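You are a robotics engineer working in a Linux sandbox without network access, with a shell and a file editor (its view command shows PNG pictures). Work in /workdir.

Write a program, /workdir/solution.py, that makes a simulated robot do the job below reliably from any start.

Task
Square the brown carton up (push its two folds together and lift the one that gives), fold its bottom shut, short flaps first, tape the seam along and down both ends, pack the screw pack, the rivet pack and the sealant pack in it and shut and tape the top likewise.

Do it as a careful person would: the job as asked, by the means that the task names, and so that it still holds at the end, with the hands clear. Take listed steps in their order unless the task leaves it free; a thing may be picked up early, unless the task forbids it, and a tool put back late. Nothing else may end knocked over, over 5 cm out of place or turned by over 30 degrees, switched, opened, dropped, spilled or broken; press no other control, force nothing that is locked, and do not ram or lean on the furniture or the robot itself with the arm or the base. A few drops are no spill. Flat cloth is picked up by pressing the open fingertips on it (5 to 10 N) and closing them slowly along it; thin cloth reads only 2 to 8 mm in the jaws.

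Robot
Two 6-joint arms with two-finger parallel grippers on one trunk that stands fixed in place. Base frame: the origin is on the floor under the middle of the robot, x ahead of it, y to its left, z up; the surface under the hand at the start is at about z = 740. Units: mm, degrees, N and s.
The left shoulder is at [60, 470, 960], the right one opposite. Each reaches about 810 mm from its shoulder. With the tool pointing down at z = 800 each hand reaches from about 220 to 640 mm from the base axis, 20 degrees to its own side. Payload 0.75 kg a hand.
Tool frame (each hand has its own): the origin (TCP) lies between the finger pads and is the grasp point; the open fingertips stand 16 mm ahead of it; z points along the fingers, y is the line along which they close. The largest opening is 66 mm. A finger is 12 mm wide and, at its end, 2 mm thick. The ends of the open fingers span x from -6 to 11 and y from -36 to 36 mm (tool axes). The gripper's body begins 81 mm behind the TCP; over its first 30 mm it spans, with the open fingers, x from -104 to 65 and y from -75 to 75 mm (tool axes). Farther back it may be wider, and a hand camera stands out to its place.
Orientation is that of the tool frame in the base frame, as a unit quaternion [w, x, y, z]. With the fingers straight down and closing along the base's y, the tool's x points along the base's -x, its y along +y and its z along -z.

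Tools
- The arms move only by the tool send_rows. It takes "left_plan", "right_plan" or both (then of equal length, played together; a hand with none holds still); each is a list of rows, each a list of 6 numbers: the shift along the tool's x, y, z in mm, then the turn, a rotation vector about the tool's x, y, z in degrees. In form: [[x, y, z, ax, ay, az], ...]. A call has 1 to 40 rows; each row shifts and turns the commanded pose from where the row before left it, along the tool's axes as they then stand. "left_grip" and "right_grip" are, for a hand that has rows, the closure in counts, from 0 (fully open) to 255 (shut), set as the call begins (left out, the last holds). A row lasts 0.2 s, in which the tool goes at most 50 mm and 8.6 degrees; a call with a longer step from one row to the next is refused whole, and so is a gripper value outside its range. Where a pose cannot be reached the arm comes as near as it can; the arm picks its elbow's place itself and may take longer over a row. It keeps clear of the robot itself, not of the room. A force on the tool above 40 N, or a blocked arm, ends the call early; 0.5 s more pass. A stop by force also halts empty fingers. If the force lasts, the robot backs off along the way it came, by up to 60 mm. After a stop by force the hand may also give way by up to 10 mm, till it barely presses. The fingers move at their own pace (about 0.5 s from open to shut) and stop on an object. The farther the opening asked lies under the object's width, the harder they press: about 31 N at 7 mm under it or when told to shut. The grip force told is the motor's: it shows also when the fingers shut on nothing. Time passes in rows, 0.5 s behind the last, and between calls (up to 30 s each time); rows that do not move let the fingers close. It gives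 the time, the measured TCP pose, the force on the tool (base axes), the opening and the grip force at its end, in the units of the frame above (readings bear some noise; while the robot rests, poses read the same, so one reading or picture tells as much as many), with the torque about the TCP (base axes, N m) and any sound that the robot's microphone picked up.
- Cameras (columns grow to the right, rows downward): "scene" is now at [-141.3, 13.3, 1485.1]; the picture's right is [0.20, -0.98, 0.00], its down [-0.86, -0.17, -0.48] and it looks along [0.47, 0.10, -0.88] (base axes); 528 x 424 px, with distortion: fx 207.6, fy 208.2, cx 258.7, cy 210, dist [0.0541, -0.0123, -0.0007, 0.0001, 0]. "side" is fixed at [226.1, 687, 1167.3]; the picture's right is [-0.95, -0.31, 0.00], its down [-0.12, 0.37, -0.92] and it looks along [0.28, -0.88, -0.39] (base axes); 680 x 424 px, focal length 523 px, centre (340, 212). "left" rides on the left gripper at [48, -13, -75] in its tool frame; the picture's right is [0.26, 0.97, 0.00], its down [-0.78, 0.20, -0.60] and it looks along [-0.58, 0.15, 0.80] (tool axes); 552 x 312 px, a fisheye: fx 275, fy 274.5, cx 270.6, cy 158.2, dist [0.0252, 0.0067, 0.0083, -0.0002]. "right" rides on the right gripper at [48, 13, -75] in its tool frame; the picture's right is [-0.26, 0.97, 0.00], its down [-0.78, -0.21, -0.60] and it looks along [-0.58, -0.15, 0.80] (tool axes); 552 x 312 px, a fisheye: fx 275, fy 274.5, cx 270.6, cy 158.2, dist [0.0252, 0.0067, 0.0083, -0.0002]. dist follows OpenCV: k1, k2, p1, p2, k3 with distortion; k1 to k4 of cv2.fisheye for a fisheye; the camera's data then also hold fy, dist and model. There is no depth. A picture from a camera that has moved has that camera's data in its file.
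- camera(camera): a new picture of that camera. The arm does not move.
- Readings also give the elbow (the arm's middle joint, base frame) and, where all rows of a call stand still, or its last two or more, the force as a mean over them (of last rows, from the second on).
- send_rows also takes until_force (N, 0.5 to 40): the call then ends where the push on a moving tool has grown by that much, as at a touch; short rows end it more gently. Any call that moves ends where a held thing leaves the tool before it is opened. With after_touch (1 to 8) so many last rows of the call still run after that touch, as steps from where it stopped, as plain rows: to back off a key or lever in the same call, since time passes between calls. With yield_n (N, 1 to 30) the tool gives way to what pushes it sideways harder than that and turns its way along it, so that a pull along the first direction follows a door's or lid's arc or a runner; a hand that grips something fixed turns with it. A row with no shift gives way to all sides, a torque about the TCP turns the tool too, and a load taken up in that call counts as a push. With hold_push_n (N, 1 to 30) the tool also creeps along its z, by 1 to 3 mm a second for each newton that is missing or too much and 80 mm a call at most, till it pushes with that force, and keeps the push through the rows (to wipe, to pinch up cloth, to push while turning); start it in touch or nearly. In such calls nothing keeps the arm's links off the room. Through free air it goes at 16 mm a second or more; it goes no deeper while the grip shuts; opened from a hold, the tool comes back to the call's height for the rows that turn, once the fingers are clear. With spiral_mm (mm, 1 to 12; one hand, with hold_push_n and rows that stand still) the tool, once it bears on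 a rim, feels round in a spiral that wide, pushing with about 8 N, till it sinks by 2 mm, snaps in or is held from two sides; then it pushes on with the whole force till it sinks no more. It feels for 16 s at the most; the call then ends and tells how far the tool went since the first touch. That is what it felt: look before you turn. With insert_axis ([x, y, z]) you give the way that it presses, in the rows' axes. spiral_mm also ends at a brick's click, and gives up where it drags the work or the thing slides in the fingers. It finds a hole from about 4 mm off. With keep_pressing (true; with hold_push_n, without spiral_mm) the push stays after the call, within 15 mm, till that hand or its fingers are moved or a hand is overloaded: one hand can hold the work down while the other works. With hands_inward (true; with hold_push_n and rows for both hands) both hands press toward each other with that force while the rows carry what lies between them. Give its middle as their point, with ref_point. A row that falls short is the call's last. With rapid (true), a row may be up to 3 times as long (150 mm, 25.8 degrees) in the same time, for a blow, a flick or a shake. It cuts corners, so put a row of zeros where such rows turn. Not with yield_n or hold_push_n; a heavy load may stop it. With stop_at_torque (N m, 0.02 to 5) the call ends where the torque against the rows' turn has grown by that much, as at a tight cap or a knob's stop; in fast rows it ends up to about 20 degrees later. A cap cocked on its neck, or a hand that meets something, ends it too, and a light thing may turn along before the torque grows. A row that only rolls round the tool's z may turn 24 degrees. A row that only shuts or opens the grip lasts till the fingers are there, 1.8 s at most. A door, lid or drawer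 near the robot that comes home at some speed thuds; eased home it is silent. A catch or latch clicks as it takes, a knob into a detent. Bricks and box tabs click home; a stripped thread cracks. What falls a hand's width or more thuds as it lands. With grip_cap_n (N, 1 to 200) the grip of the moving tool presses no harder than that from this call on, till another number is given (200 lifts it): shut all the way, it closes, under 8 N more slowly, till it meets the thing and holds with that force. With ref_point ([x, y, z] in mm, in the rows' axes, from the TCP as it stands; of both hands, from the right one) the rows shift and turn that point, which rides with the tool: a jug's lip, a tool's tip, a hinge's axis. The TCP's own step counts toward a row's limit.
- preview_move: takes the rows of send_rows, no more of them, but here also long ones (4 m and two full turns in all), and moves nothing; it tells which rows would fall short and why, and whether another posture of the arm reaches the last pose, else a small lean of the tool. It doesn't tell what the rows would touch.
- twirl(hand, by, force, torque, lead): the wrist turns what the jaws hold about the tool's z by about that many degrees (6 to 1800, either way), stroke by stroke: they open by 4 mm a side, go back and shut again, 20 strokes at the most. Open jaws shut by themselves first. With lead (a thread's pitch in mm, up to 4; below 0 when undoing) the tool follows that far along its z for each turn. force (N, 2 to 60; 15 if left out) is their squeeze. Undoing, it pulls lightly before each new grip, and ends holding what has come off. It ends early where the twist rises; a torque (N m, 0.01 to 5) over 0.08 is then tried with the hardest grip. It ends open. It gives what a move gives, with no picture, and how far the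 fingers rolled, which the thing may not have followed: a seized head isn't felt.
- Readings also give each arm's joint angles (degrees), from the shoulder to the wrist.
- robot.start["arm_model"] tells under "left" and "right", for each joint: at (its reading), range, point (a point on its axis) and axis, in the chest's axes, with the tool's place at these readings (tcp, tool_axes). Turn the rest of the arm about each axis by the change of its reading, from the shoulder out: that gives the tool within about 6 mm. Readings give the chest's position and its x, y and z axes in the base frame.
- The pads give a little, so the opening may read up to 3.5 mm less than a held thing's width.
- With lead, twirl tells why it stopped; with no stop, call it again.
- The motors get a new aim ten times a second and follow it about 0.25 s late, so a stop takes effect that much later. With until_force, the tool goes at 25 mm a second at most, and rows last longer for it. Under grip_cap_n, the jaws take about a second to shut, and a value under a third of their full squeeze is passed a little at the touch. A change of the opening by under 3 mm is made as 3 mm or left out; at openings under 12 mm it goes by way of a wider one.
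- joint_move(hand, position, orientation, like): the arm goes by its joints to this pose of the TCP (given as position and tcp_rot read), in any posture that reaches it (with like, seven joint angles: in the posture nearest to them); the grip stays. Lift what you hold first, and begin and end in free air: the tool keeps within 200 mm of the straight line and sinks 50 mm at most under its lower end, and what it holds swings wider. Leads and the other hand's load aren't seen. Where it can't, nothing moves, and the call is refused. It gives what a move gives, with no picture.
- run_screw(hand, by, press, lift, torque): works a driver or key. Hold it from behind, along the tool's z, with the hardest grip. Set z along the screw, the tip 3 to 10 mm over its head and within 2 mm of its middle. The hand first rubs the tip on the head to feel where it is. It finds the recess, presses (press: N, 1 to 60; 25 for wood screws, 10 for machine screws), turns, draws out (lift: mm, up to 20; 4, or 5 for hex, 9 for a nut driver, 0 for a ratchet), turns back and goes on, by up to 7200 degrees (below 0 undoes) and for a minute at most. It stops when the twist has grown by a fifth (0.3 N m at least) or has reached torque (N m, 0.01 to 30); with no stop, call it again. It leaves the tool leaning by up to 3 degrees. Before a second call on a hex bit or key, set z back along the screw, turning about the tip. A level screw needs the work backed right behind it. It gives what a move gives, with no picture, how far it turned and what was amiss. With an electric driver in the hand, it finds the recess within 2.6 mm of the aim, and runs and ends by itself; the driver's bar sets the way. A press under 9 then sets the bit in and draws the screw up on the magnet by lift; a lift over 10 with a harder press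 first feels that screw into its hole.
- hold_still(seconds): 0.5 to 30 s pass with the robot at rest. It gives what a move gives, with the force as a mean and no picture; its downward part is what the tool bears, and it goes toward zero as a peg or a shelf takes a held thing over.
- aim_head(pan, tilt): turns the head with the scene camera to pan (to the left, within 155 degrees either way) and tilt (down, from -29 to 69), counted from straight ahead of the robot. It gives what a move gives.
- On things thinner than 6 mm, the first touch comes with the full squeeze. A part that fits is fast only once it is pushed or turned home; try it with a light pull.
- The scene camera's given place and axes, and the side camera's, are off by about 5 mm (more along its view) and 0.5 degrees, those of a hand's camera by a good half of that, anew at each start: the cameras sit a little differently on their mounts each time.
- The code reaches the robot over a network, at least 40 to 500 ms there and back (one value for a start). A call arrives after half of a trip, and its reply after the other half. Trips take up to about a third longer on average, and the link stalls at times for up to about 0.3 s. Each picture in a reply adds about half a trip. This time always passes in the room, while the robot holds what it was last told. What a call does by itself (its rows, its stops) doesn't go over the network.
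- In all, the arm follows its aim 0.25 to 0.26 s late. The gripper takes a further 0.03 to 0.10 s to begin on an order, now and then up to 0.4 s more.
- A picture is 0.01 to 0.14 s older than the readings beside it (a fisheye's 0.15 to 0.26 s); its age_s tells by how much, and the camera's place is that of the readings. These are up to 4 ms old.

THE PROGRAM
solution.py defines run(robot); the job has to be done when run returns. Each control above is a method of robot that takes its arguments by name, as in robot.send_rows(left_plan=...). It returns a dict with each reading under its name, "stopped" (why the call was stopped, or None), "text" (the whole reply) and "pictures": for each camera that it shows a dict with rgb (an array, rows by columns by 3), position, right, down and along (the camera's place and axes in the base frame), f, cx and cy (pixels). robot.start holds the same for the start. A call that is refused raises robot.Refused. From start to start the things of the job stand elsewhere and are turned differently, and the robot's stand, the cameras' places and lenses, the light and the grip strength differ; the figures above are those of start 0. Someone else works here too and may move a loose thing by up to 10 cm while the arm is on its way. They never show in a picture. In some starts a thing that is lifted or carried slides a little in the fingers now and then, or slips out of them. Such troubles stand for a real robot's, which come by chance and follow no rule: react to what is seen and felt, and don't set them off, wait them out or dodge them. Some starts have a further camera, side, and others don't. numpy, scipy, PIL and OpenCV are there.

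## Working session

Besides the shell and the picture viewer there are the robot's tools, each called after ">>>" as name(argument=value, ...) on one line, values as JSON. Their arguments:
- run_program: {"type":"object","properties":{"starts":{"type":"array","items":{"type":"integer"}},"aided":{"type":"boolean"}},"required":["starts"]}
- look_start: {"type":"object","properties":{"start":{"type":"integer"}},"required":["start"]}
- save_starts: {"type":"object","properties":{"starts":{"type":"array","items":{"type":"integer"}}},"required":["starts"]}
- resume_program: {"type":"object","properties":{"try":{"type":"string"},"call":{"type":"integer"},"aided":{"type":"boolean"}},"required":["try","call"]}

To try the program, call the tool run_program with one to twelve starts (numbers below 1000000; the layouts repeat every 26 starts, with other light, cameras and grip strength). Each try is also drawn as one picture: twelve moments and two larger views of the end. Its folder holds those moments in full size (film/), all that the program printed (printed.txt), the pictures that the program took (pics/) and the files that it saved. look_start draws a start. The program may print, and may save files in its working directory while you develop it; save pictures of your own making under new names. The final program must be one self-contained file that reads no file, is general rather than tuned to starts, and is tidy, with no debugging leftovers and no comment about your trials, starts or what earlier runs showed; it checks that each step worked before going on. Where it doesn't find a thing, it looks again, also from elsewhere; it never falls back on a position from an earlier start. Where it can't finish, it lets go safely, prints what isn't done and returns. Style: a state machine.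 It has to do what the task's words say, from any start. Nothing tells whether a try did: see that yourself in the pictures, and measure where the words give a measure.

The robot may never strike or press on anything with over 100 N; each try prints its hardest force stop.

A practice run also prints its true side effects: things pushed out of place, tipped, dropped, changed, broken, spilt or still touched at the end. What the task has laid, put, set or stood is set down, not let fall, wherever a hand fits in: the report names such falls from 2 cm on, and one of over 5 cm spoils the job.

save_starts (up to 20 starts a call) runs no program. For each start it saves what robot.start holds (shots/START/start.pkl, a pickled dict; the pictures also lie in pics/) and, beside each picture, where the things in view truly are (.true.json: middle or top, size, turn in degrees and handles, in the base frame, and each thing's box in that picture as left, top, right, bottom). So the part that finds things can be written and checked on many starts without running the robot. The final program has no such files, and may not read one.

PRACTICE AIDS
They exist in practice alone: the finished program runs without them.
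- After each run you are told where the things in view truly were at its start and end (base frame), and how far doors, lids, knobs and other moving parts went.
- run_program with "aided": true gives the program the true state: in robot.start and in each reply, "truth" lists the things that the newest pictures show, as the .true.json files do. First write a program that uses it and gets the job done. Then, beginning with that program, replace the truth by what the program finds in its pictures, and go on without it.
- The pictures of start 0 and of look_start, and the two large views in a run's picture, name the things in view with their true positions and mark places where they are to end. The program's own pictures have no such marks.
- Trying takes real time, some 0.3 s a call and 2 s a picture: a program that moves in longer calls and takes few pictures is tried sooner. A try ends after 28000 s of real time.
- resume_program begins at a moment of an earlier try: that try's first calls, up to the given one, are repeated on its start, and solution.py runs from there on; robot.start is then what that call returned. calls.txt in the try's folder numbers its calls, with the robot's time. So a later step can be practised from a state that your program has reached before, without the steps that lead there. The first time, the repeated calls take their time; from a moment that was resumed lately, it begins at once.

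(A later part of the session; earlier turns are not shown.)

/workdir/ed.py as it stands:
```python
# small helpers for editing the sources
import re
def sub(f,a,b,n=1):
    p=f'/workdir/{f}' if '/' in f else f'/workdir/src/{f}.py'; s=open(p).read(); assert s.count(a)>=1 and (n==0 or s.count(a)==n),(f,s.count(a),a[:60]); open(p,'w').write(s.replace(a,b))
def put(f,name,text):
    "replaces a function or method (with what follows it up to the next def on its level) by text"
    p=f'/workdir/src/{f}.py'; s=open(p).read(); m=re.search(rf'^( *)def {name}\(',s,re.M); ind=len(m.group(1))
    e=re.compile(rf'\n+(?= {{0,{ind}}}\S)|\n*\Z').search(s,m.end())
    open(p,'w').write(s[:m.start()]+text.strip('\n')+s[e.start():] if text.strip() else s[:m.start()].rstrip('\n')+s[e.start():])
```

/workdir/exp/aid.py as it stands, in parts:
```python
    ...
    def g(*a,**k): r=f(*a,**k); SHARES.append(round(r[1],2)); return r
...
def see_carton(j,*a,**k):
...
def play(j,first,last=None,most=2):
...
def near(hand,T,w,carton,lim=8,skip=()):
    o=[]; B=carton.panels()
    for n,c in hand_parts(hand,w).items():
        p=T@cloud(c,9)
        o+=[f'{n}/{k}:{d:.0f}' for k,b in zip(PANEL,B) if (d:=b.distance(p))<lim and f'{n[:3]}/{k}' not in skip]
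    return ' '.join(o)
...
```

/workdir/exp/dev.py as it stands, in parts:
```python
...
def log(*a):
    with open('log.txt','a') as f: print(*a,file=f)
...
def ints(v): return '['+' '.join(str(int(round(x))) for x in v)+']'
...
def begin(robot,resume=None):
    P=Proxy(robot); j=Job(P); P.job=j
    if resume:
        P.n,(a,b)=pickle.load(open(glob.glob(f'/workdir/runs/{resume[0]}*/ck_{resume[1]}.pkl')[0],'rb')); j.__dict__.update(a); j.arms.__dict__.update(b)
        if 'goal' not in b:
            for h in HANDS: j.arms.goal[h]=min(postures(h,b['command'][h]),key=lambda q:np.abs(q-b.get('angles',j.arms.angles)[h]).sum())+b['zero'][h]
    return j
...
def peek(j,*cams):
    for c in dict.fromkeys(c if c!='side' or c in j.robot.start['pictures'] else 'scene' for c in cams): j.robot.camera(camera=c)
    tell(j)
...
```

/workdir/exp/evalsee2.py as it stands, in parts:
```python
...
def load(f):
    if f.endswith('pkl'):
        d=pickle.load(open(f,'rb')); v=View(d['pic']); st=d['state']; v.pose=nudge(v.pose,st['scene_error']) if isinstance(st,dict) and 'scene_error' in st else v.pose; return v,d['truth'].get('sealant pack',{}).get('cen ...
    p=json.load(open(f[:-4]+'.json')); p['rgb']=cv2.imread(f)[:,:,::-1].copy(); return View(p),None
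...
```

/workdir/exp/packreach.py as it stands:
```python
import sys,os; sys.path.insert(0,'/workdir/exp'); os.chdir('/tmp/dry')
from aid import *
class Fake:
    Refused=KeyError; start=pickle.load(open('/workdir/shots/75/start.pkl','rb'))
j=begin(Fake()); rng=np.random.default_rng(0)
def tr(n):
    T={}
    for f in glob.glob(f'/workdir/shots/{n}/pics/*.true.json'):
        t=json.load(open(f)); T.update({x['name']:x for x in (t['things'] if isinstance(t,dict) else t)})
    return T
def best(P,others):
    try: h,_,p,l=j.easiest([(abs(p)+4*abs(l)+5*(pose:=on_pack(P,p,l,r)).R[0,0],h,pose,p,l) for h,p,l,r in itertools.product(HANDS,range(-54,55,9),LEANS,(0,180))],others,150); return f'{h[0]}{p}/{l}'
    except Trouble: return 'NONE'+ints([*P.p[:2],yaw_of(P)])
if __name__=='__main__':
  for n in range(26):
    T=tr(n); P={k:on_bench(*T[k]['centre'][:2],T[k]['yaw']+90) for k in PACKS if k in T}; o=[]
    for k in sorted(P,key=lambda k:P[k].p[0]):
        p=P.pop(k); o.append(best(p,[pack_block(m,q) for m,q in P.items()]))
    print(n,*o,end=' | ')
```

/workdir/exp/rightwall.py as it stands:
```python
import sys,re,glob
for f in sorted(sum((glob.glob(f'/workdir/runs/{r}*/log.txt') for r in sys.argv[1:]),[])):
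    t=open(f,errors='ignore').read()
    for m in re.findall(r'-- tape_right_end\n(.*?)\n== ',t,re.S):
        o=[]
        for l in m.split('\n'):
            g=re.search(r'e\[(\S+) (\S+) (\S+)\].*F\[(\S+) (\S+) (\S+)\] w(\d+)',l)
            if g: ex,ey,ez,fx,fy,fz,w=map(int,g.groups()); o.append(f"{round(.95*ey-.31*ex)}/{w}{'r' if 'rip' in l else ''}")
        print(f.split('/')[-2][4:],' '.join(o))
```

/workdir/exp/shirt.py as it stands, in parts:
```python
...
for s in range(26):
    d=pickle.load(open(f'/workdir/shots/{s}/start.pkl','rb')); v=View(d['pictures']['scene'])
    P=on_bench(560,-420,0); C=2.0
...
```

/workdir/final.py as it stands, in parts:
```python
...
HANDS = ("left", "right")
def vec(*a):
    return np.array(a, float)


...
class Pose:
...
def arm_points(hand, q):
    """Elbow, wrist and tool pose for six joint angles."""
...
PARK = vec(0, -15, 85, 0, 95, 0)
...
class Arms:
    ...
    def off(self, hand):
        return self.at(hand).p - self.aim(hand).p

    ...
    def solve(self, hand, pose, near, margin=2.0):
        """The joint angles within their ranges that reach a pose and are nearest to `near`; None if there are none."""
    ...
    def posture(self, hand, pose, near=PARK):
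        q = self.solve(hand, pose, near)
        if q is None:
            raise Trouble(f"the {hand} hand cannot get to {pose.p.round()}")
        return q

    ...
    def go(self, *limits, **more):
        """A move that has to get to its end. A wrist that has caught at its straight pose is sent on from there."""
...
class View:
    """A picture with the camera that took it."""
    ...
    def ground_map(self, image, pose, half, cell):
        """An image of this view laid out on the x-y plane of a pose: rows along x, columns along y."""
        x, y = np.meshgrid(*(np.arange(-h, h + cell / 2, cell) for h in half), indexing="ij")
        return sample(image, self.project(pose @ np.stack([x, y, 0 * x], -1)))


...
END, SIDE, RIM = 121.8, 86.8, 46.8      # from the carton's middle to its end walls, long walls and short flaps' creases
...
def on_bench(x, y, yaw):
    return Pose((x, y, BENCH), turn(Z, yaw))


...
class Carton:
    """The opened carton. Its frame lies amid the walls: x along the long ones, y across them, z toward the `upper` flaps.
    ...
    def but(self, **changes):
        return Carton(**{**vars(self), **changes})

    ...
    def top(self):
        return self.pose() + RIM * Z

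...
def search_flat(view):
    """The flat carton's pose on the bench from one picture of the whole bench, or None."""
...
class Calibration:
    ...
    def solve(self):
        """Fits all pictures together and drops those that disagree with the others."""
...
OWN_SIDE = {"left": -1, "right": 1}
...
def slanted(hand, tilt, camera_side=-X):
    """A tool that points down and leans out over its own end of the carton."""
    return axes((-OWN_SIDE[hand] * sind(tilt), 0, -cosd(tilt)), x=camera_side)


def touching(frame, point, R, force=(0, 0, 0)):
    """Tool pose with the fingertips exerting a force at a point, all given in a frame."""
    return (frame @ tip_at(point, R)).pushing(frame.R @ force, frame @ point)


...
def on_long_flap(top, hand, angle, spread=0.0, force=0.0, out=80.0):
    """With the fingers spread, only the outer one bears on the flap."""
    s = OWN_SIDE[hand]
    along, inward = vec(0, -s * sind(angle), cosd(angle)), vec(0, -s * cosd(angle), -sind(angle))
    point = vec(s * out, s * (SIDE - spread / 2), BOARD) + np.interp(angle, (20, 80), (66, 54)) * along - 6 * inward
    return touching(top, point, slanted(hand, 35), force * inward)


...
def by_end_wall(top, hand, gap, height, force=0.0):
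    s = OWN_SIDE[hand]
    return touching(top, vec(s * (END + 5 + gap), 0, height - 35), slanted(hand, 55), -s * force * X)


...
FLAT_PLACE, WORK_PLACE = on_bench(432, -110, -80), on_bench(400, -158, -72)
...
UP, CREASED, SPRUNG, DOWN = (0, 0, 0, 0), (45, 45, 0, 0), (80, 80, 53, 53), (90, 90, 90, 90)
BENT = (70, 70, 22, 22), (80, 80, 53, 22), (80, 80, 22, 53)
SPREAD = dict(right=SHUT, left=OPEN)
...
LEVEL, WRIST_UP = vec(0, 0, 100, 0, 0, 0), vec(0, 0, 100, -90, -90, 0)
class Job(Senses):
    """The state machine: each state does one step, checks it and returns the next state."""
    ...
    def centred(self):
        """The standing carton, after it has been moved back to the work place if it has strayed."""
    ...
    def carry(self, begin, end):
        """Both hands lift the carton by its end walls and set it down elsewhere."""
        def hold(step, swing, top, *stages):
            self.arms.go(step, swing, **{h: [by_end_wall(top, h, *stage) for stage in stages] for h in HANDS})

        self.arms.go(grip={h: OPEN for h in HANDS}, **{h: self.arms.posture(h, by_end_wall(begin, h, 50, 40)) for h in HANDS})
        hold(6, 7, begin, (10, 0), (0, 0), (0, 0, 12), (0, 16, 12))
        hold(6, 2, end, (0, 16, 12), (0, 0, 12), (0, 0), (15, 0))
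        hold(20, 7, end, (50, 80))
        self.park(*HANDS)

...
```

View /workdir/v/a.png

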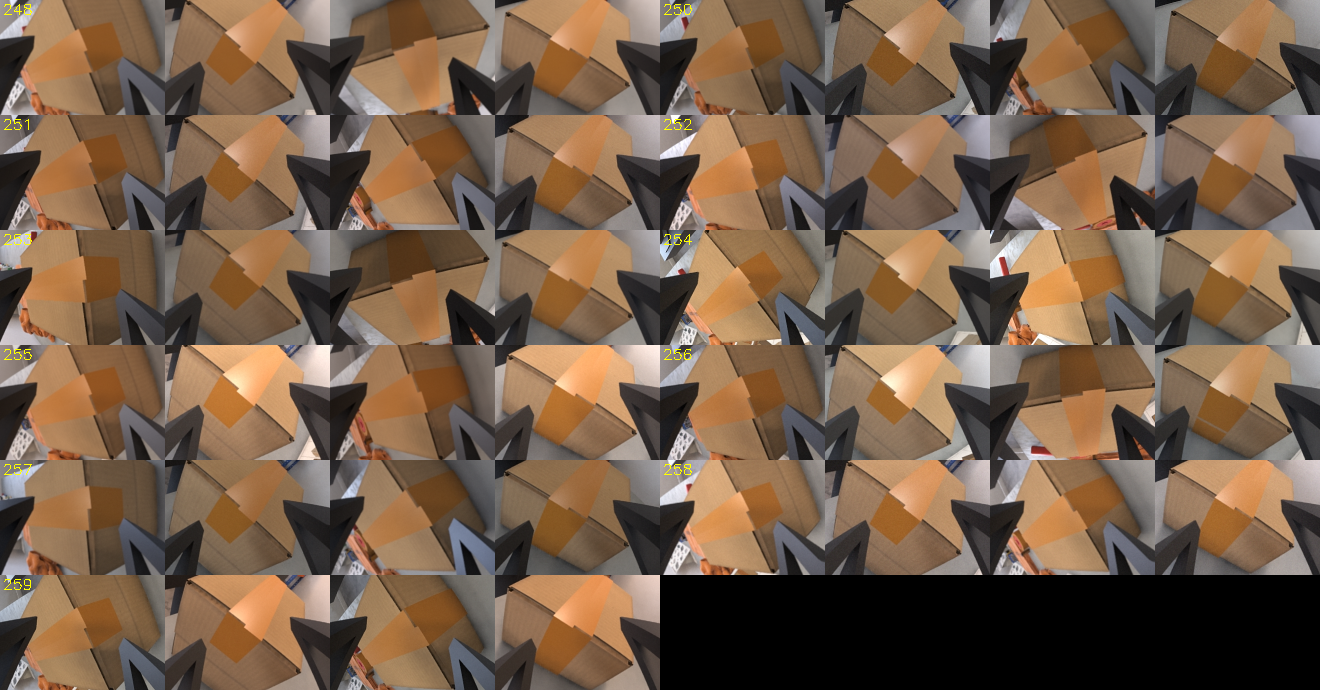

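```bash
cd /workdir && python3 - <<'E'
import cv2,numpy as np
T=[]
for n in (196,214,225,233,239,245,247,254):
    m=cv2.resize(cv2.imread(f'runs/107_start249/pics/{n}_scene.png')[90:290,130:370],None,fx=1.3,fy=1.3); cv2.putText(m,str(n),(2,14),0,.5,(0,255,255),1); T.append(m)
cv2.imwrite('v/a.png',np.vstack([np.hstack(T[:4]),np.hstack(T[4:])]))
E
cat res.sh; grep -n "def begin" -A16 exp/dev.py; grep -n "class Carton" -A52 src/shapes.py; grep -n "def hand_p" -A14 src/*.py exp/geo.py | cut -d- -f3- | head -50
```

```text
#!/bin/bash
# res.sh RUN:CALL:first[:last] ...
python3 - "$@" <<'X'
import sys
C=[tuple(int(x) if k==1 else x for k,x in enumerate(a.split(':'))) for a in sys.argv[1:]]
open('/workdir/solution.py','w').write(f"import sys; sys.path.insert(0,'/workdir/exp')\nfrom aid import *\ndef run(robot):\n    among(robot,*{C})\n")
X
37:def begin(robot,resume=None):
38-    P=Proxy(robot); j=Job(P); P.job=j
39-    if resume:
40-        P.n,(a,b)=pickle.load(open(glob.glob(f'/workdir/runs/{resume[0]}*/ck_{resume[1]}.pkl')[0],'rb')); j.__dict__.update(a); j.arms.__dict__.update(b)
41-        if 'goal' not in b:
42-            for h in HANDS: j.arms.goal[h]=min(postures(h,b['command'][h]),key=lambda q:np.abs(q-b.get('angles',j.arms.angles)[h]).sum())+b['zero'][h]
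43-    return j
44-def mark(j,name=''):
45-    j.arms.read(j.robot.hold_still(seconds=0.5)); pickle.dump((j.robot.n,state(j)),open(f'ck_{j.robot.n}.pkl','wb')); log('== checkpoint',j.robot.n,name)
46-def peek(j,*cams):
47-    for c in dict.fromkeys(c if c!='side' or c in j.robot.start['pictures'] else 'scene' for c in cams): j.robot.camera(camera=c)
48-    tell(j)
49-def tell(j):
50-    o=f'   truth@{j.robot.n}:'
51-    for n,t in sorted(j.robot.seen.items()):
52-        if 'now' in t and (abs(t['now'])>2.5 and short(n)!='Kw'): o+=f" {short(n)}={t['now']:.0f}"
53-        elif n in('brown carton','red tape gun'): o+=f" [{n.split()[-1]} {' '.join(str(int(x)) for x in t['centre'])} y{t['yaw']:.0f} t{t['tilt']:.0f}]"
78:class Carton:
79-    """The opened carton. Its frame lies amid the walls: x along the long ones, y across them, z toward the `upper` flaps.
80-
81-    `corner` is the angle between the near and the left wall. Flaps are listed left, right, near, far; 90 is shut."""
82-
83-    def __init__(self, place, lying=0, corner=90.0, upper=(0, 0, 0, 0), lower=0.0):
84-        self.place, self.lying, self.corner, self.upper, self.lower = place, lying, corner, np.array(upper, float), lower
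85-
86-    def but(self, **changes):
87-        return Carton(**{**vars(self), **changes})
88-
89-    def pose(self):
90-        if self.lying:
91-            return self.place @ Pose((0, 0, BOARD + (SIDE - BOARD / 2) * sind(self.corner)), turn(X, 90))
92-        return self.place + (RIM + BOARD + max(FLAP * cosd(self.lower), BOARD / 2)) * Z
93-
94-    def top(self):
95-        return self.pose() + RIM * Z
96-
97-    def across(self):
98-        return vec(cosd(self.corner), sind(self.corner), 0)
99-
100-    def panels(self):
101-        """The four walls, each followed by its upper and its lower flap."""
102-        pose, across, panels = self.pose(), self.across(), []
103-        for k, (middle, along) in enumerate(((-120 * X, across), (120 * X, -across), (-85 * across, -X), (85 * across, X))):
104-            out, length, crease = np.cross(Z, along), (85, 120)[k // 2], RIM + BOARD * (k // 2)
105-            wall = pose @ Pose(middle + out * BOARD / 2, np.column_stack([along, out, Z]))
106-            panels.append(Block(wall, (length + BOARD / 2, BOARD / 2, crease)))
107-            for s, angle in ((1, self.upper[k]), (-1, self.lower)):
108-                flap = wall @ Pose((0, 0, s * crease), turn(X, s * angle)) @ Pose((0, 0, s * FLAP / 2))
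109-                panels.append(Block(flap, (length - 3, BOARD / 2, FLAP / 2)))
110-        return panels
src/shapes.py:60:def hand_points(opening):
    """Points on the surface of a gripper, in its tool frame."""
    g = opening / 2
    parts = [[(16, -2, 10, s * g, s * (g + 2)), (-21, -14, 17, s * (g + 4), s * (g + 16)), (-72, -24, 26, s * (g + 8), s * (g + 36))]
             for s in (-1, 1)]
    parts += [[(-77, -30, 30, -62, 62), (-98, -32, 32, -62, 62)], [(-70, 36, 62, -24, 24), (-95, 36, 65, -24, 24)],
              [(-96, -104, -65, -21, 21), (-136, -110, -36, -21, 21)], [(-98, -36, 22, -25, 25), (-160, -28, 28, -28, 28), (-220, -28, 28, -28, 28)]]
    slices = [np.add(a, f * np.subtract(b, a)) for part in parts for a, b in zip(part, part[1:]) for f in np.linspace(0, 1, 4)]
    return np.array([(x, y, z) for z, x0, x1, y0, y1 in slices for x in np.linspace(x0, x1, 3) for y in np.linspace(y0, y1, 2 + int(abs(y1 - y0) / 40))])


def arm_balls(hand, q, opening):
    """Centres and radii of balls that cover an arm."""
    elbow, wrist, tool = arm_points(hand, q)
    links = [*np.linspace(SHOULDER[hand] - 110 * Z, SHOULDER[hand], 4), *np.linspace(SHOULDER[hand], elbow, 10), *np.linspace(elbow, wrist, 10), tool.back(150).p]

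exp/geo.py:10:def hand_parts(hand,w):
    P={}; g=w/2
    for s,n in((1,'+'),(-1,'-')):
        r=[(16,-2,10,s*g,s*(g+2)),(-21,-14,17,s*(g+3.7),s*(g+15.5)),(-72,-24,26,s*(g+8),s*(g+34))]
        P['tip'+n]=hexa(r[0],r[1]); P['fing'+n]=hexa(r[1],r[2])
    P['rail']=hexa((-77,-30,30,-62,62),(-98,-32,32,-62,62))
    P['motor']=hexa((-98,-36,20,-22,22),(-135,-36,20,-22,22))
    P['d405']=boxp(Pose((-87.4,0,-115),turn(Y,25)),(21,21,13))
    P['arm405']=hexa((-112,-70,-36,-15,15),(-140,-80,-36,-15,15))
    P['eye']=boxp(MOUNT[hand]@Pose((0,0,-10)),(12,12,10))
    P['wrist']=hexa((-135,-25,25,-28,28),(-215,-25,25,-28,28))
    return P
def cloud(c,n=5):
    t=np.linspace(0,1,n); W=np.array([[(a if i&4 else 1-a)*(b if i&2 else 1-b)*(d if i&1 else 1-d) for i in range(8)] for a in t for b in t for d in t]); return W@c
def carton_parts(B,th=90,**fl):
```

View /workdir/v/a.png

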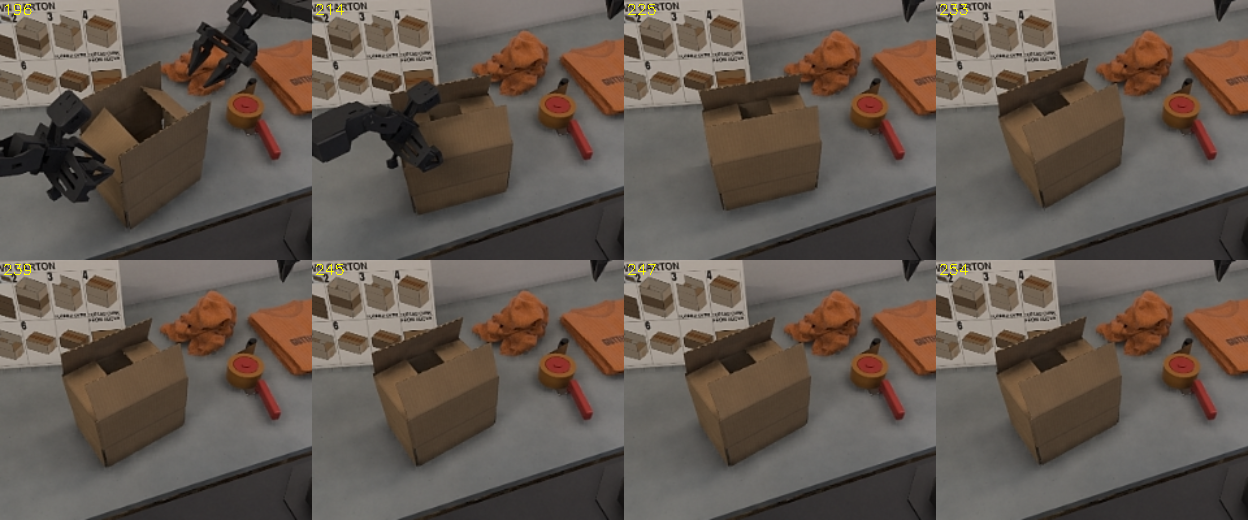

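```bash
cd /workdir && cat > exp/carry.py <<'E'
import sys; sys.path.insert(0,'/workdir/exp')
from packreach import *
a=j.arms
def path(h,q0,q1,c,w=66):
    return ' | '.join(f'{k}:{o}' for k in range(0,21) if (o:=near(h,arm_points(h,q0+(q1-q0)*k/20)[2],w,c,6)))[:150]
if __name__=='__main__':
  for lower in (0,90):
    c=Carton(WORK_PLACE,upper=BENT[0],lower=lower)
    for h in HANDS:
        q=a.posture(h,by_end_wall(c.top(),h,50,80)); print(lower,h,ints(q),path(h,q,PARK,c)); print('   hold',near(h,by_end_wall(c.top(),h,0,0),66,c),ints(a.posture(h,by_end_wall(c.top(),h,0,0))))
E
python3 exp/carry.py
```

```text
0 left [52 10 109 68 18 -79] 
   hold tip+/Lwall:0 tip-/Lwall:0 [54 26 102 -81 -15 70]
0 right [-3 24 90 50 92 59] 
   hold tip+/Rwall:-1 tip-/Rwall:-1 [3 29 99 54 79 51]
90 left [52 20 114 -65 -18 52] 
   hold tip+/Lwall:0 tip-/Lwall:0 [54 37 103 -47 -20 34]
90 right [-3 32 95 50 84 49] 
   hold tip+/Rwall:-1 tip-/Rwall:-1 [3 40 99 56 73 41]
```

```bash
cd /workdir && cat > exp/carry2.py <<'E'
import sys; sys.path.insert(0,'/workdir/exp')
from carry import *
def by(top,hand,gap,height,t):
    s=OWN_SIDE[hand]; return touching(top, vec(s*(END+5+gap),0,height-35), slanted(hand,t))
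places=[WORK_PLACE]+[on_bench(*p) for p in((432,-146,-91),(460,-142,-74),(470,-116,-80),(340,-170,-72),(400,-230,-72),(400,-80,-72),(400,-158,-55),(430,-210,-90))]
for lower in (0,90):
  for t in (25,32,40,55,70,85):
    o=[]
    for P in places:
        c=Carton(P,upper=UP,lower=lower); Q=[a.solve('left',by(c.top(),'left',g,z,t),PARK if t<60 else WRIST_UP) for g,z in((0,0),(50,80))]
        o.append('/'.join('-' if q is None else str(int(q[4])) for q in Q))
    c=Carton(WORK_PLACE,upper=UP,lower=lower)
    print(lower,t,*o,near('left',by(c.top(),'left',0,0,t),66,c,10,('tip/Lwall',)))
E
python3 exp/carry2.py
```

```text
0 25 48/55 63/71 54/60 56/64 45/52 60/63 41/51 47/54 -/79 tip+/Lup:3 fing+/Lwall:7 fing+/Lup:3 tip-/Lup:3 fing-/Lwall:7 fing-/Lup:3
0 32 37/44 55/63 43/50 47/55 33/41 46/50 31/42 35/43 62/67 tip+/Lup:7 fing+/Lwall:10 fing+/Lup:8 tip-/Lup:7 fing-/Lwall:10 fing-/Lup:8
0 40 25/33 48/56 32/40 39/47 20/29 32/37 22/33 22/31 51/57 
0 55 -14/17 43/50 23/28 33/39 -9/10 11/15 -21/24 -10/11 40/46 
0 70 -32/-27 -49/-53 -35/-34 -42/-44 -33/-24 -24/-20 -41/-35 -31/-24 -43/-46 
0 85 -55/-50 -62/-64 -54/-52 -59/-58 -57/-50 -46/-42 -64/-58 -55/-49 -55/-56 
90 25 37/41 52/58 43/47 45/51 33/38 48/49 29/37 35/40 64/63 tip+/Lup:3 fing+/Lwall:7 fing+/Lup:3 tip-/Lup:3 fing-/Lwall:7 fing-/Lup:3
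90 32 25/31 45/51 32/37 37/43 21/27 35/37 20/28 24/29 52/54 tip+/Lup:7 fing+/Lwall:10 fing+/Lup:8 tip-/Lup:7 fing-/Lwall:10 fing-/Lup:8
90 40 15/20 40/46 23/29 31/37 9/15 21/24 14/21 11/17 42/46 
90 55 -20/-18 40/45 -24/25 -32/36 -19/-14 -11/-11 -29/-25 -18/-14 36/40 
90 70 -42/-39 -51/-53 -41/-40 -46/-47 -44/-39 -32/-30 -51/-47 -42/-37 -44/-47 
90 85 -64/-62 -65/-67 -61/-61 -64/-64 -67/-64 -53/-53 -74/-71 -64/-62 -58/-60 
```

```bash
cd /workdir && python3 - <<'E'
from ed import *
sub('flaps','vec(s * (END + 5 + gap), 0, height - 35), slanted(hand, 55)','vec(s * (END + 5 + gap), 0, height - 30), slanted(hand, 42 + 12 * s)')
E
cat > solution.py <<'E'
import sys; sys.path.insert(0,'/workdir/exp')
from aid import *
def push_long(self, hand, **holder):
    arms, top = self.arms, self.carton.top()
    arc = (0, 0), (25, 0), (45, 3), (65, 6), (80, 9), (90, 15)
    stages = [*[(*stage, 15) for stage in arc], (68, 0, 15), (68, 0), *arc[-2:]] if holder else arc
    before, *way = [on_long_flap(top, hand, angle, SPREAD[hand], *more) for angle, *more in stages]
    peek(self,'side')
    arms.go(20, grip={hand: SPREAD[hand]}, **{hand: [on_long_flap(top, hand, 0, SPREAD[hand], out=140), before]})
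    peek(self,'side','scene')
    for k,p in enumerate(way):
        arms.go(7, **{hand: p}, **{h:w[min(k,len(w)-1)] for h,w in holder.items()})
        if k<5: peek(self,'side','scene')
def run(robot):
    j=begin(robot,('105_start228',183)); old=Job.push_long; Job.push_long=push_long
    play(j,'fold_long','fold_long'); Job.push_long=old
    play(j,'keep_shut','fetch_gun')
E
```

```text
(no output)
```

>>> resume_program(try="105_start228", call=183, aided=true)

```text
start 228: the program ran to its end; ended at 605 s after 116 calls; force stops 0; side effects: parcel back bottom is still touched; parcel front bottom is still touched; parcel gun is still touched; parcel screws is still touched; parcel rivets is still touched; parcel sealant is still touched; picture: runs/108_start228/film.png
truly, at the start (base frame, mm): brown carton middle [403.0, -225.0, 742.0], turned -104.0 degrees; screw pack middle [308.0, 17.0, 760.0], turned 162.0 degrees; brown carton inside top [359.0, -215.0, 828.0], turned -104.0 degrees; rivet pack middle [362.0, 123.0, 758.0], turned -94.0 degrees; sealant pack middle [499.0, 42.0, 757.0], turned 33.0 degrees; brown carton left wall middle [411.0, -191.0, 749.0], turned to 2.0 degrees (shut 90.0, open 0.0); brown carton back wall middle [362.0, -390.0, 752.0], turned to 178.0 degrees (shut 90.0, open 0.0); brown carton front top flap middle [494.0, -248.0, 742.0], turned to 0.0 degrees (shut 90.0, open 0.0); brown carton left top flap middle [498.0, -213.0, 749.0], turned to 0.0 degrees (shut 90.0, open 0.0); brown carton back top flap middle [453.0, -413.0, 752.0], turned to 0.0 degrees (shut 90.0, open 0.0); brown carton front bottom flap middle [311.0, -203.0, 742.0], turned to 0.0 degrees (shut 90.0, open 0.0); brown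 carton left bottom flap middle [324.0, -170.0, 749.0], turned to 0.0 degrees (shut 90.0, open 0.0); brown carton back bottom flap middle [271.0, -368.0, 752.0], turned to 0.0 degrees (shut 90.0, open 0.0); carton leaflet middle [704.0, -226.0, 873.0], turned -87.0 degrees; red tape gun middle [394.0, -617.0, 769.0], turned 12.0 degrees
truly, at the end (base frame, mm): brown carton middle [332.0, -173.0, 876.0], turned -78.0 degrees; screw pack middle [68.0, -90.0, 853.0], turned 89.0 degrees; brown carton inside top [416.0, -155.0, 921.0], turned -78.0 degrees; rivet pack middle [70.0, -1.0, 851.0], turned -91.0 degrees; sealant pack middle [74.0, 88.0, 850.0], turned 89.0 degrees; brown carton left bottom flap middle [400.0, -78.0, 923.0], turned to 90.0 degrees (shut 90.0, open 0.0); brown carton left wall middle [391.0, -36.0, 876.0], turned to 89.6 degrees (shut 90.0, open 0.0); red tape gun middle [389.0, -619.0, 956.0], turned 12.0 degrees; brown carton back bottom flap middle [459.0, -146.0, 927.0], turned to 90.3 degrees (shut 90.0, open 0.0); brown carton front bottom flap middle [374.0, -164.0, 926.0], turned to 90.3 degrees (shut 90.0, open 0.0); brown carton back wall middle [502.0, -137.0, 876.0], turned to 90.4 degrees (shut 90.0, open 0.0); brown carton left top flap middle [392.0, -36.0, 786.0], turned to 0.6 degrees (shut 90.0, open 0.0); brown carton right bottom flap middle [433.0, -232.0, 923.0], turned to 90.0 degrees (shut 90.0, open 0.0); brown carton front top flap middle [338.0, -171.0, 782.0], turned to 7.9 degrees (shut 90.0, open 0.0); brown carton back top flap middle [502.0, -137.0, 783.0], turned to 0.2 degrees (shut 90.0, open 0.0); brown carton right wall middle [442.0, -274.0, 876.0], turned to 89.6 degrees (shut 90.0, open 0.0)
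truly, parts that move: brown carton left wall turns from 90 (shut) to 0 (open) degrees: 2 at the start, 2 to 90.5 on the way, 89.6 at the end; brown carton back wall turns from 90 (shut) to 0 (open) degrees: 178 at the start, 89.5 to 178 on the way, 90.4 at the end; brown carton front top flap turns from 90 (shut) to 0 (open) degrees: 0 at the start, 0 to 17.5 on the way, 7.9 at the end; brown carton left top flap turns from 90 (shut) to 0 (open) degrees: 0 at the start, -0.2 to 0.6 on the way, 0.6 at the end; brown carton back top flap turns from 90 (shut) to 0 (open) degrees: 0 at the start, -3.9 to 3.9 on the way, 0.2 at the end; brown carton front bottom flap turns from 90 (shut) to 0 (open) degrees: 0 at the start, -0.8 to 90.3 on the way, 90.3 at the end; brown carton left bottom flap turns from 90 (shut) to 0 (open) degrees: 0 at the start, 0 to 109.5 on the way, 90 at the end; brown carton back bottom flap turns from 90 (shut) to 0 (open) degrees: 0 at the start, -8.9 to 90.3 on the way, 90.3 at the end
```

```bash
cd /workdir; cat runs/108*/log.txt | sed 's/ *\[gun[^]]*t0\]//; s/ a[01] / /g' | tr -s ' ' | cut -c1-130 | head -75; ls runs/108*/ | grep "png" | tr '\n' ' '
```

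```text
-- fold_long
 truth@184: [carton 307 -194 876 y-71 t90] lbf=56 lw=87 rbf=55 rw=87
 carton [398 -165] y-71 c88 moved [0 0 0] fit 0.89 err [-1 12 0 1]
#185 t394 L[267 -63 978] e[-4 -2 1] F[-2 6 1] w48 R[528 -272 977] e[1 0 5] F[3 0 2] w48
#186 t397 L[285 -113 935] e[-2 -2 -1] F[1 -2 6] w48 R[509 -222 934] e[-1 2 2] F[2 1 6] w48
#187 t401 L[302 -106 944] e[6 2 3] a2 F[-3 7 8] w16 R[504 -220 944] e[-1 4 7] F[5 2 10] w14
#188 t403 L[309 -106 944] e[9 1 8] a3 F[0 -2 10] w3 R[500 -223 942] e[-1 3 8] a2 F[-1 5 18] w4
 truth@189: Kbf=43 [carton 313 -194 877 y-74 t90] fbf=46 lbf=93 lw=90 rbf=103
#190 t405 R[503 -226 947] e[-1 -1 4] F[-6 0 -2] w3
#191 t406 R[503 -224 951] e[-1 1 8] F[-6 0 0] w16
#192 t408 R[496 -296 987] e[0 0 0] F[4 1 -2] w16
 truth@193: Kbf=20 [carton 310 -196 878 y-74 t90] fbf=48 ftf=3 lbf=89 lw=89 rbf=87
#194 t412 R[493 -159 1002] e[-2 1 -3] F[1 1 -1] w0
 truth@195: Kbf=20 [carton 310 -196 878 y-74 t90] fbf=48 ftf=3 lbf=89 lw=89 rbf=87
#196 t414 L[304 -109 942] e[5 -1 5] F[1 -3 11] w2 R[471 -169 999] e[3 0 -1] F[10 3 1] w0
 truth@197: Kbf=24 [carton 307 -198 877 y-74 t90] fbf=46 ftf=4 lbf=88 lw=89 rbf=86
#198 t415 L[298 -109 943] e[1 -1 4] F[0 -7 10] w2 R[455 -174 989] e[2 1 4] F[9 3 4] w0
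 truth@199: Kbf=34 [carton 302 -198 876 y-76 t90] fbf=39 ftf=6 lbf=87 lw=90 rbf=86
#200 t417 L[289 -111 945] e[-6 -2 3] F[2 -10 9] w3 R[446 -178 973] e[3 1 5] F[9 4 8] w0
 truth@201: Kbf=48 [carton 294 -199 875 y-76 t90] fbf=26 ftf=10 lbf=87 lw=90 rbf=87
#202 t418 L[275 -114 942] e[-18 -5 0] a2 F[-1 -7 10] w3 R[444 -179 961] e[4 0 8] a2 F[7 2 12] w0
 truth@203: Kbf=49 Ktf=-4 [carton 282 -202 873 y-77 t89] fbf=23 ftf=17 lbf=87 lw=90 rbf=87
#204 t420 L[273 -115 942] e[-20 -5 1] a2 F[0 -6 9] w3 R[447 -178 957] e[9 1 12] a3 F[11 4 20] w0
 truth@205: Kbf=49 Ktf=-4 [carton 280 -202 872 y-77 t89] fbf=23 ftf=18 lbf=87 lw=90 rbf=87
#206 t422 L[269 -115 942] e[-24 -6 0] a2 F[-3 -3 10] w3 R[446 -180 968] e[5 -2 3] F[1 0 -2] w0
#207 t424 L[272 -114 944] e[-21 -5 2] a2 F[0 -4 11] w3 R[466 -238 970] e[2 2 5] F[4 2 0] w0
#208 t426 L[271 -115 942] e[-23 -5 1] a2 F[0 -4 11] w3 R[465 -241 959] e[4 -1 5] F[8 2 9] w0
#209 t427 L[269 -114 942] e[-24 -5 1] a2 F[-1 -2 11] w3 R[466 -247 944] e[6 -6 -1] a2 F[10 1 12] w0
#210 t428 L[271 -113 942] e[-25 -5 -4] a3 F[-8 7 2] w3
#211 t429 L[272 -115 946] e[-25 -7 0] a3 F[-7 7 2] w15
#212 t431 L[304 -36 985] e[-1 0 -6] F[4 -6 -1] w16
 truth@213: Kbf=24 [carton 270 -169 876 y-92 t90] fbf=24 ftf=6 lbf=84 lw=90 rbf=84
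#214 t434 L[312 -102 1009] e[-2 1 1] F[-2 7 -2] w66
 truth@215: Kbf=24 [carton 269 -169 876 y-92 t90] fbf=24 ftf=7 lbf=84 lw=90 rbf=84
#216 t436 L[334 -94 1006] e[-6 -1 3] F[-6 9 -2] w66
 truth@217: Kbf=24 [carton 270 -168 876 y-92 t90] fbf=25 ftf=6 lbf=84 lw=90 rbf=84
#218 t438 L[339 -98 1000] e[-17 -10 11] a2 F[-6 -1 9] w66
 truth@219: Kbf=24 [carton 272 -168 876 y-92 t90] fbf=29 ftf=6 lbf=85 lw=90 rbf=85
#220 t440 L[364 -86 971] e[-2 -1 0] F[-4 2 7] w66
 truth@221: Kbf=24 [carton 278 -153 876 y-98 t90] fbf=64 ftf=6 lbf=88 lw=90 rbf=88
#222 t442 L[368 -82 949] e[-1 1 -8] F[0 -4 9] w66
 truth@223: Kbf=24 [carton 277 -150 877 y-98 t90] fbf=90 ftf=7 lbf=90 lw=90 rbf=90
#224 t443 L[368 -85 948] e[-3 -2 1] F[0 -2 22] w66
 truth@225: Kbf=24 [carton 276 -152 876 y-98 t90] fbf=90 ftf=7 lbf=90 lw=89 rbf=90
== checkpoint 226 after fold_long
-- keep_shut
#227 t449 R[373 -470 1175] e[-1 0 0] F[3 1 3] w0
 truth@228: Kbf=24 [carton 277 -152 876 y-98 t90] fbf=90 ftf=7 lbf=90 lw=90 rbf=90
 carton [380 -163] y-98 c90 moved [-8 -17 -27] fit 0.39 0.67 err [-5 19 0 0]
 tips [-70 -20 9] [65 83 -5]
 319, in keep_shut
!! dev.Trouble: the long flaps have not gone down
 truth@229: Kbf=24 [carton 277 -152 876 y-98 t90] fbf=90 ftf=7 lbf=90 lw=90 rbf=90
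== checkpoint 230 after keep_shut
-- recover
#231 t452 L[369 -84 949] e[-2 -1 1] F[-3 3 3] w66 R[373 -471 1175] e[-1 -1 0] F[0 1 1] w24
#232 t455 L[356 -38 1068] e[1 2 -2] F[0 1 -4] w66
#233 t459 L[372 470 1174] e[-2 0 -1] F[4 1 3] w66
 recognise fold_lon:7303/0.63 fold_lon:7434/0.70 fold_lon:7487/0.73 fold_lon:6543/0.55 shut_aga:6587/0.56
 truth@234: Kbf=24 [carton 274 -133 876 y-102 t90] fbf=52 rbf=87
== checkpoint 235 after recover
-- fold_long
 truth@236: Kbf=24 [carton 274 -133 876 y-102 t90] fbf=52 rbf=87
 carton [374 -152] y-101 c89 moved [0 0 0] fit 0.72 err [-5 18 1 0]
#237 t467 L[406 23 949] e[-4 -3 1] F[-5 6 -1] w66 R[337 -340 941] e[0 0 1] F[1 -1 1] w66
#238 t471 L[401 -19 919] e[0 3 -6] F[1 16 -3] w66 R[346 -291 915] e[-1 0 -1] F[-4 -12 -4] w66
#239 t477 L[349 -20 904] e[-6 -2 -5] F[3 -7 -1] w66 R[448 -305 904] e[0 2 3] F[-6 0 1] w66
 truth@240: Kbf=24 [carton 330 -183 876 y-71 t90] fbf=52 ftf=6 lbf=88 lw=89 rbf=86
#241 t479 L[341 15 984] e[-2 0 -5] F[3 -5 0] w66 R[458 -338 980] e[-1 2 0] F[0 0 -3] w66
 truth@242: Kbf=24 [carton 330 -183 876 y-71 t90] fbf=52 ftf=6 lbf=88 lw=89 rbf=86
#243 t483 L[373 472 1170] e[-1 2 -5] F[0 0 -2] w66 R[372 -470 1177] e[-2 0 2] F[0 0 -1] w66
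 truth@244: Kbf=24 [carton 330 -183 876 y-71 t90] fbf=52 rbf=86
 carton [426 -154] y-72 c89 moved [5 26 0] fit 0.68 err [5 16 -1 -1]
#245 t488 L[367 19 948] e[-4 0 -1] F[2 -1 3] w66 R[488 -335 948] e[3 2 8] a2 F[2 0 2] w66
#246 t492 L[384 -26 914] e[-1 2 -11] F[-4 14 -4] w66 R[468 -291 913] e[-2 -2 -3] F[4 -14 -3] w66
film.png p184_scene.png p189_scene.png p193_scene.png p195_scene.png p197_scene.png p199_scene.png p201_scene.png p203_scene.png p205_scene.png p213_scene.png p215_scene.png p217_scene.png p219_scene.png p221_scene.png p223_scene.png p225_scene.png p228_scene.png p229_scene.png p234_scene.png p236_scene.png p240_scene.png p242_scene.png p244_scene.png p248_scene.png p250_scene.png p252_scene.png p256_scene.png p258_scene.png p260_scene.png p265_scene.png p278_scene.png p280_scene.png p284_right.png p287_scene.png p291_right.png p294_right.png 
```

```bash
cd /workdir && cat runs/108*/log.txt | sed 's/ *\[gun[^]]*t0\]//; s/ a[01] / /g' | tr -s ' ' | cut -c1-130 | sed -n '76,116p' | grep -v "L\[37. 4"; python3 - <<'E'
from ed import *
put('job','push_long','''    def push_long(self, hand, **holder):
        """A stiff flap is first pushed close to the hand that holds the carton, so as not to turn it.

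        If the carton has slid away all the same, that hand tells how far, and the flap is pushed once more."""
        arms, top = self.arms, self.carton.top()
        arc = (0, 0), (25, 0), (45, 3), (65, 6), (80, 9), (90, 15)
        stages = [*[(*stage, 15) for stage in arc], (68, 0, 15), (68, 0), *arc[-2:]] if holder else arc
        way = [on_long_flap(top, hand, angle, SPREAD[hand], *more) for angle, *more in stages]
        arms.go(20, grip={hand: SPREAD[hand]}, **{hand: [on_long_flap(top, hand, 0, SPREAD[hand], out=140), way[0]]})
        arms.go(7, **{hand: way[1:]}, **holder)
        slid = sum(arms.off(h) @ top.R[:, 1] for h in holder)
        if slid < -12:
            self.carton = self.carton.but(place=self.carton.place + (slid - 3) * top.R[:, 1])
            arms.go(7, **{hand: [on_long_flap(self.carton.top(), hand, angle, SPREAD[hand], *more) for angle, *more in stages[1:]]})
''')
E
./res.sh 105_start228:183:fold_long:check_seam
```

```text
#247 t495 L[350 -18 904] e[-5 0 -4] F[4 -7 -2] w66 R[447 -305 902] e[-1 2 1] F[-4 0 1] w66
 truth@248: Kbf=24 [carton 331 -181 876 y-71 t90] fbf=51 ftf=6 lbf=88 lw=89 rbf=86
#249 t497 L[343 16 985] e[-1 1 -3] F[4 -5 0] w66 R[459 -340 979] e[0 1 -1] F[-1 0 -3] w66
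 truth@250: Kbf=24 [carton 331 -181 876 y-71 t90] fbf=51 ftf=6 lbf=88 lw=89 rbf=86
 truth@252: Kbf=24 [carton 331 -181 876 y-71 t90] fbf=51 rbf=86
 carton [427 -152] y-72 c89 moved [3 28 0] fit 0.71 err [5 17 -1 -1]
#253 t506 L[368 21 947] e[-2 0 -1] F[0 -1 2] w66 R[491 -333 945] e[3 1 5] F[-4 1 1] w66
#254 t510 L[383 -25 914] e[-3 1 -10] F[-6 14 -4] w66 R[472 -288 913] e[0 -2 -3] F[5 -14 -4] w66
#255 t514 L[350 -19 905] e[-5 -1 -4] F[3 -7 0] w66 R[448 -306 902] e[-1 1 2] F[-6 1 1] w66
 truth@256: Kbf=24 [carton 331 -181 876 y-71 t90] fbf=51 ftf=6 lbf=88 lw=89 rbf=86
#257 t516 L[342 16 984] e[-2 1 -4] F[4 -6 -1] w66 R[458 -340 980] e[-1 0 -1] F[-1 0 -4] w66
 truth@258: Kbf=24 [carton 331 -181 876 y-71 t90] fbf=51 ftf=6 lbf=88 lw=89 rbf=86
 truth@260: Kbf=24 [carton 331 -181 876 y-71 t90] fbf=51 rbf=86
 carton [428 -152] y-72 c89 moved [3 28 0] fit 0.7 err [5 17 -1 -1]
#261 t528 L[299 -48 979] e[-3 -1 2] F[-3 6 -1] w48 R[556 -260 975] e[1 2 2] F[8 1 1] w48
#262 t531 L[305 -105 949] e[-12 -8 12] a2 F[-3 2 13] w48 R[538 -210 936] e[-1 2 4] F[3 1 5] w48
#263 t535 L[319 -98 950] e[-7 -4 10] a2 F[-4 2 10] w16 R[534 -208 945] e[0 5 7] F[3 2 9] w16
#264 t537 L[324 -100 955] e[-6 -7 18] a3 F[-5 3 13] w0 R[533 -214 941] e[2 1 7] F[2 3 14] w3
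 truth@265: Kbf=46 [carton 341 -175 878 y-72 t90] fbf=78 ftf=5 lbf=89 lw=89 rbf=91
#266 t539 R[534 -216 946] e[2 -2 4] F[-7 -1 -2] w3
#267 t540 R[534 -216 947] e[2 -2 4] F[-5 -1 0] w16
#268 t542 R[523 -285 986] e[0 0 -1] F[5 0 -1] w16
#269 t545 R[522 -147 1005] e[-2 1 1] F[-6 -4 -3] w0
#270 t553 L[314 -96 941] e[-9 -1 -1] F[1 -4 10] w0 R[486 -229 945] e[-1 1 1] F[3 2 14] w0
#271 t554 L[322 -96 950] e[-5 -2 4] F[-5 6 1] w0
#272 t556 L[321 -97 953] e[-5 -3 7] F[-4 3 3] w16
#273 t558 L[336 -22 988] e[-1 1 -3] F[4 -6 0] w16
#274 t560 L[341 -89 1010] e[-2 0 2] F[-3 7 -3] w66
#275 t564 L[405 -63 949] e[4 7 1] F[-1 5 25] w66
== checkpoint 276 after fold_long
-- keep_shut
#277 t570 R[374 -471 1176] e[0 -1 1] F[4 1 3] w0
#282 t576 R[439 -159 1006] e[-2 -1 5] F[-7 -4 -3] w66
#285 t580 R[372 -472 1176] e[-2 -2 1] F[5 1 3] w66
 truth@285:
 carton [425 -151] y-77 c90 moved [-2 -2 -6] fit 0.55 0.56 0.61 0.58 0.73
 tips [-84 0 11] [78 43 10]
== checkpoint 286 after keep_shut
-- fetch_gun
```

>>> resume_program(try="105_start228", call=183, aided=true)

```text
start 228: the program ran to its end; ended at 644 s after 108 calls; force stops 0; side effects: parcel screws is still touched; parcel rivets is still touched; parcel sealant is still touched; picture: runs/109_start228/film.png
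truly, at the start (base frame, mm): brown carton middle [403.0, -225.0, 742.0], turned -104.0 degrees; screw pack middle [308.0, 17.0, 760.0], turned 162.0 degrees; brown carton inside top [359.0, -215.0, 828.0], turned -104.0 degrees; rivet pack middle [362.0, 123.0, 758.0], turned -94.0 degrees; sealant pack middle [499.0, 42.0, 757.0], turned 33.0 degrees; brown carton left wall middle [411.0, -191.0, 749.0], turned to 2.0 degrees (shut 90.0, open 0.0); brown carton back wall middle [362.0, -390.0, 752.0], turned to 178.0 degrees (shut 90.0, open 0.0); brown carton front top flap middle [494.0, -248.0, 742.0], turned to 0.0 degrees (shut 90.0, open 0.0); brown carton left top flap middle [498.0, -213.0, 749.0], turned to 0.0 degrees (shut 90.0, open 0.0); brown carton back top flap middle [453.0, -413.0, 752.0], turned to 0.0 degrees (shut 90.0, open 0.0); brown carton front bottom flap middle [311.0, -203.0, 742.0], turned to 0.0 degrees (shut 90.0, open 0.0); brown carton left bottom flap middle [324.0, -170.0, 749.0], turned to 0.0 degrees (shut 90.0, open 0.0); brown carton back bottom flap middle [271.0, -368.0, 752.0], turned to 0.0 degrees (shut 90.0, open 0.0); carton leaflet middle [704.0, -226.0, 873.0], turned -87.0 degrees; red tape gun middle [394.0, -617.0, 769.0], turned 12.0 degrees
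truly, at the end (base frame, mm): brown carton middle [292.0, -181.0, 876.0], turned -71.0 degrees; screw pack middle [68.0, -90.0, 853.0], turned 89.0 degrees; brown carton inside top [374.0, -153.0, 921.0], turned -71.0 degrees; rivet pack middle [71.0, -1.0, 851.0], turned -91.0 degrees; sealant pack middle [75.0, 88.0, 850.0], turned 89.0 degrees; brown carton right bottom flap middle [401.0, -230.0, 923.0], turned to 90.0 degrees (shut 90.0, open 0.0); brown carton right wall middle [414.0, -271.0, 876.0], turned to 88.2 degrees (shut 90.0, open 0.0); brown carton front bottom flap middle [332.0, -167.0, 927.0], turned to 90.2 degrees (shut 90.0, open 0.0); brown carton back bottom flap middle [417.0, -144.0, 927.0], turned to 90.3 degrees (shut 90.0, open 0.0); red tape gun middle [394.0, -624.0, 769.0], turned 10.0 degrees; brown carton right top flap middle [413.0, -271.0, 786.0], turned to 0.3 degrees (shut 90.0, open 0.0)
truly, parts that move: brown carton left wall turns from 90 (shut) to 0 (open) degrees: 2 at the start, 2 to 90.3 on the way, 88.2 at the end; brown carton back wall turns from 90 (shut) to 0 (open) degrees: 178 at the start, 89.7 to 178 on the way, 91.8 at the end; brown carton front top flap turns from 90 (shut) to 0 (open) degrees: 0 at the start, 0 to 17.5 on the way, 5.4 at the end; brown carton left top flap turns from 90 (shut) to 0 (open) degrees: 0 at the start, -0.2 to 0.1 on the way, 0.1 at the end; brown carton back top flap turns from 90 (shut) to 0 (open) degrees: 0 at the start, -0.2 to 0.5 on the way, 0.5 at the end; brown carton front bottom flap turns from 90 (shut) to 0 (open) degrees: 0 at the start, -0.8 to 90.3 on the way, 90.2 at the end; brown carton left bottom flap turns from 90 (shut) to 0 (open) degrees: 0 at the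 start, 0 to 100.6 on the way, 90 at the end; brown carton back bottom flap turns from 90 (shut) to 0 (open) degrees: 0 at the start, -0.5 to 90.3 on the way, 90.3 at the end
```

```bash
cd /workdir; cat runs/109*/log.txt | sed 's/ *\[gun[^]]*t0\]//; s/ a[01] / /g' | tr -s ' ' | cut -c1-130 | sed -n '12,28p'; grep -a "^!!\|tape \[" runs/109*/log.txt; python3 exp/rightwall.py 109
```

```text
#192 t408 R[495 -297 987] e[-1 0 0] F[0 0 -2] w16
#193 t411 R[495 -159 1004] e[0 1 -1] F[6 2 0] w0
#194 t419 L[269 -115 942] e[-24 -5 0] a2 F[-2 -3 11] w3 R[467 -244 948] e[7 -3 3] a2 F[12 4 14] w0
#196 t429 R[431 -248 944] e[-2 2 0] F[2 2 15] w0
#197 t430 L[278 -112 942] e[-18 -3 -4] a2 F[-6 3 0] w3
#198 t432 L[286 -111 944] e[-11 -3 -1] F[-4 3 2] w16
#199 t434 L[304 -34 984] e[-1 2 -7] F[3 -4 -1] w16
#200 t437 L[286 -112 1009] e[-2 0 2] F[-2 9 -2] w66
#201 t441 L[338 -94 947] e[-7 -2 0] F[-2 0 18] w66
== checkpoint 202 after fold_long
-- keep_shut
#203 t447 R[373 -471 1176] e[-1 -1 1] F[3 0 4] w0
 truth@204: Kbf=90 [carton 285 -197 875 y-78 t89] fbf=90 ftf=12 lbf=90 lw=88 rbf=90 rw=88
 carton [383 -178] y-81 c90 moved [7 9 -10] fit 0.7 err [-1 16 -3 2]
 tips [-83 -30 9] [67 36 10]
 326, in keep_shut 18, in check
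!! dev.Trouble: the carton has turned too far to be taped
!! dev.Trouble: the carton has turned too far to be taped
      tape [148 153 160 157] [101 96 95 98] [183 183 190]
      tape [140 130 108 77] [111 112 115 122] [266 265 265]
start228 -1/22 0/22 1/22r 4/22r 5/22 7/22r
```

```bash
cd /workdir && python3 - <<'E'
from ed import *
sub('job','(0, 16, 12)','(0, 30, 12)',2)
E
cat > solution.py <<'E'
import sys; sys.path.insert(0,'/workdir/exp')
from aid import *
def run(robot):
    j=begin(robot,('105_start228',183))
    for P in (on_bench(455,-130,-85),on_bench(365,-200,-62)):
        c=j.see_carton(); j.carry(c.top(),c.but(place=P).top()); j.see_carton(place=P); log('--'); j.centred()
E
python3 - <<'E'
import sys,json; sys.path.insert(0,'/workdir/exp')
from aid import *
T=[]
for s in range(26):
    d=pickle.load(open(f'/workdir/shots/{s}/start.pkl','rb')); v=View(d['pictures']['scene'])
    f=sorted(glob.glob('/workdir/runs/10[37]_start*/pics/007_scene.json')); f=[g for g in f if int(g.split('start')[1][:3])%26==s]
    if f: p=json.load(open(f[0])); p['rgb']=cv2.imread(f[0][:-4]+'png')[:,:,::-1].copy(); v=View(p)
    F=search_flat(v)
    if not F: continue
    m=v.ground_map(v.rgb,F@Pose((170,150,10)),(180,110),2.0)[::-1].copy()
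    cv2.putText(m,str(s),(2,14),0,.5,(255,255,0),1); T.append(m if m.shape[1]>m.shape[0] else m)
n=9 if T[0].shape[1]<130 else 7
T+=[T[0]*0]*(-len(T)%n)
cv2.imwrite('/workdir/v/a.png',np.vstack([np.hstack(T[k:k+n]) for k in range(0,len(T),n)])[...,::-1])
E
```

```text
(no output)
```

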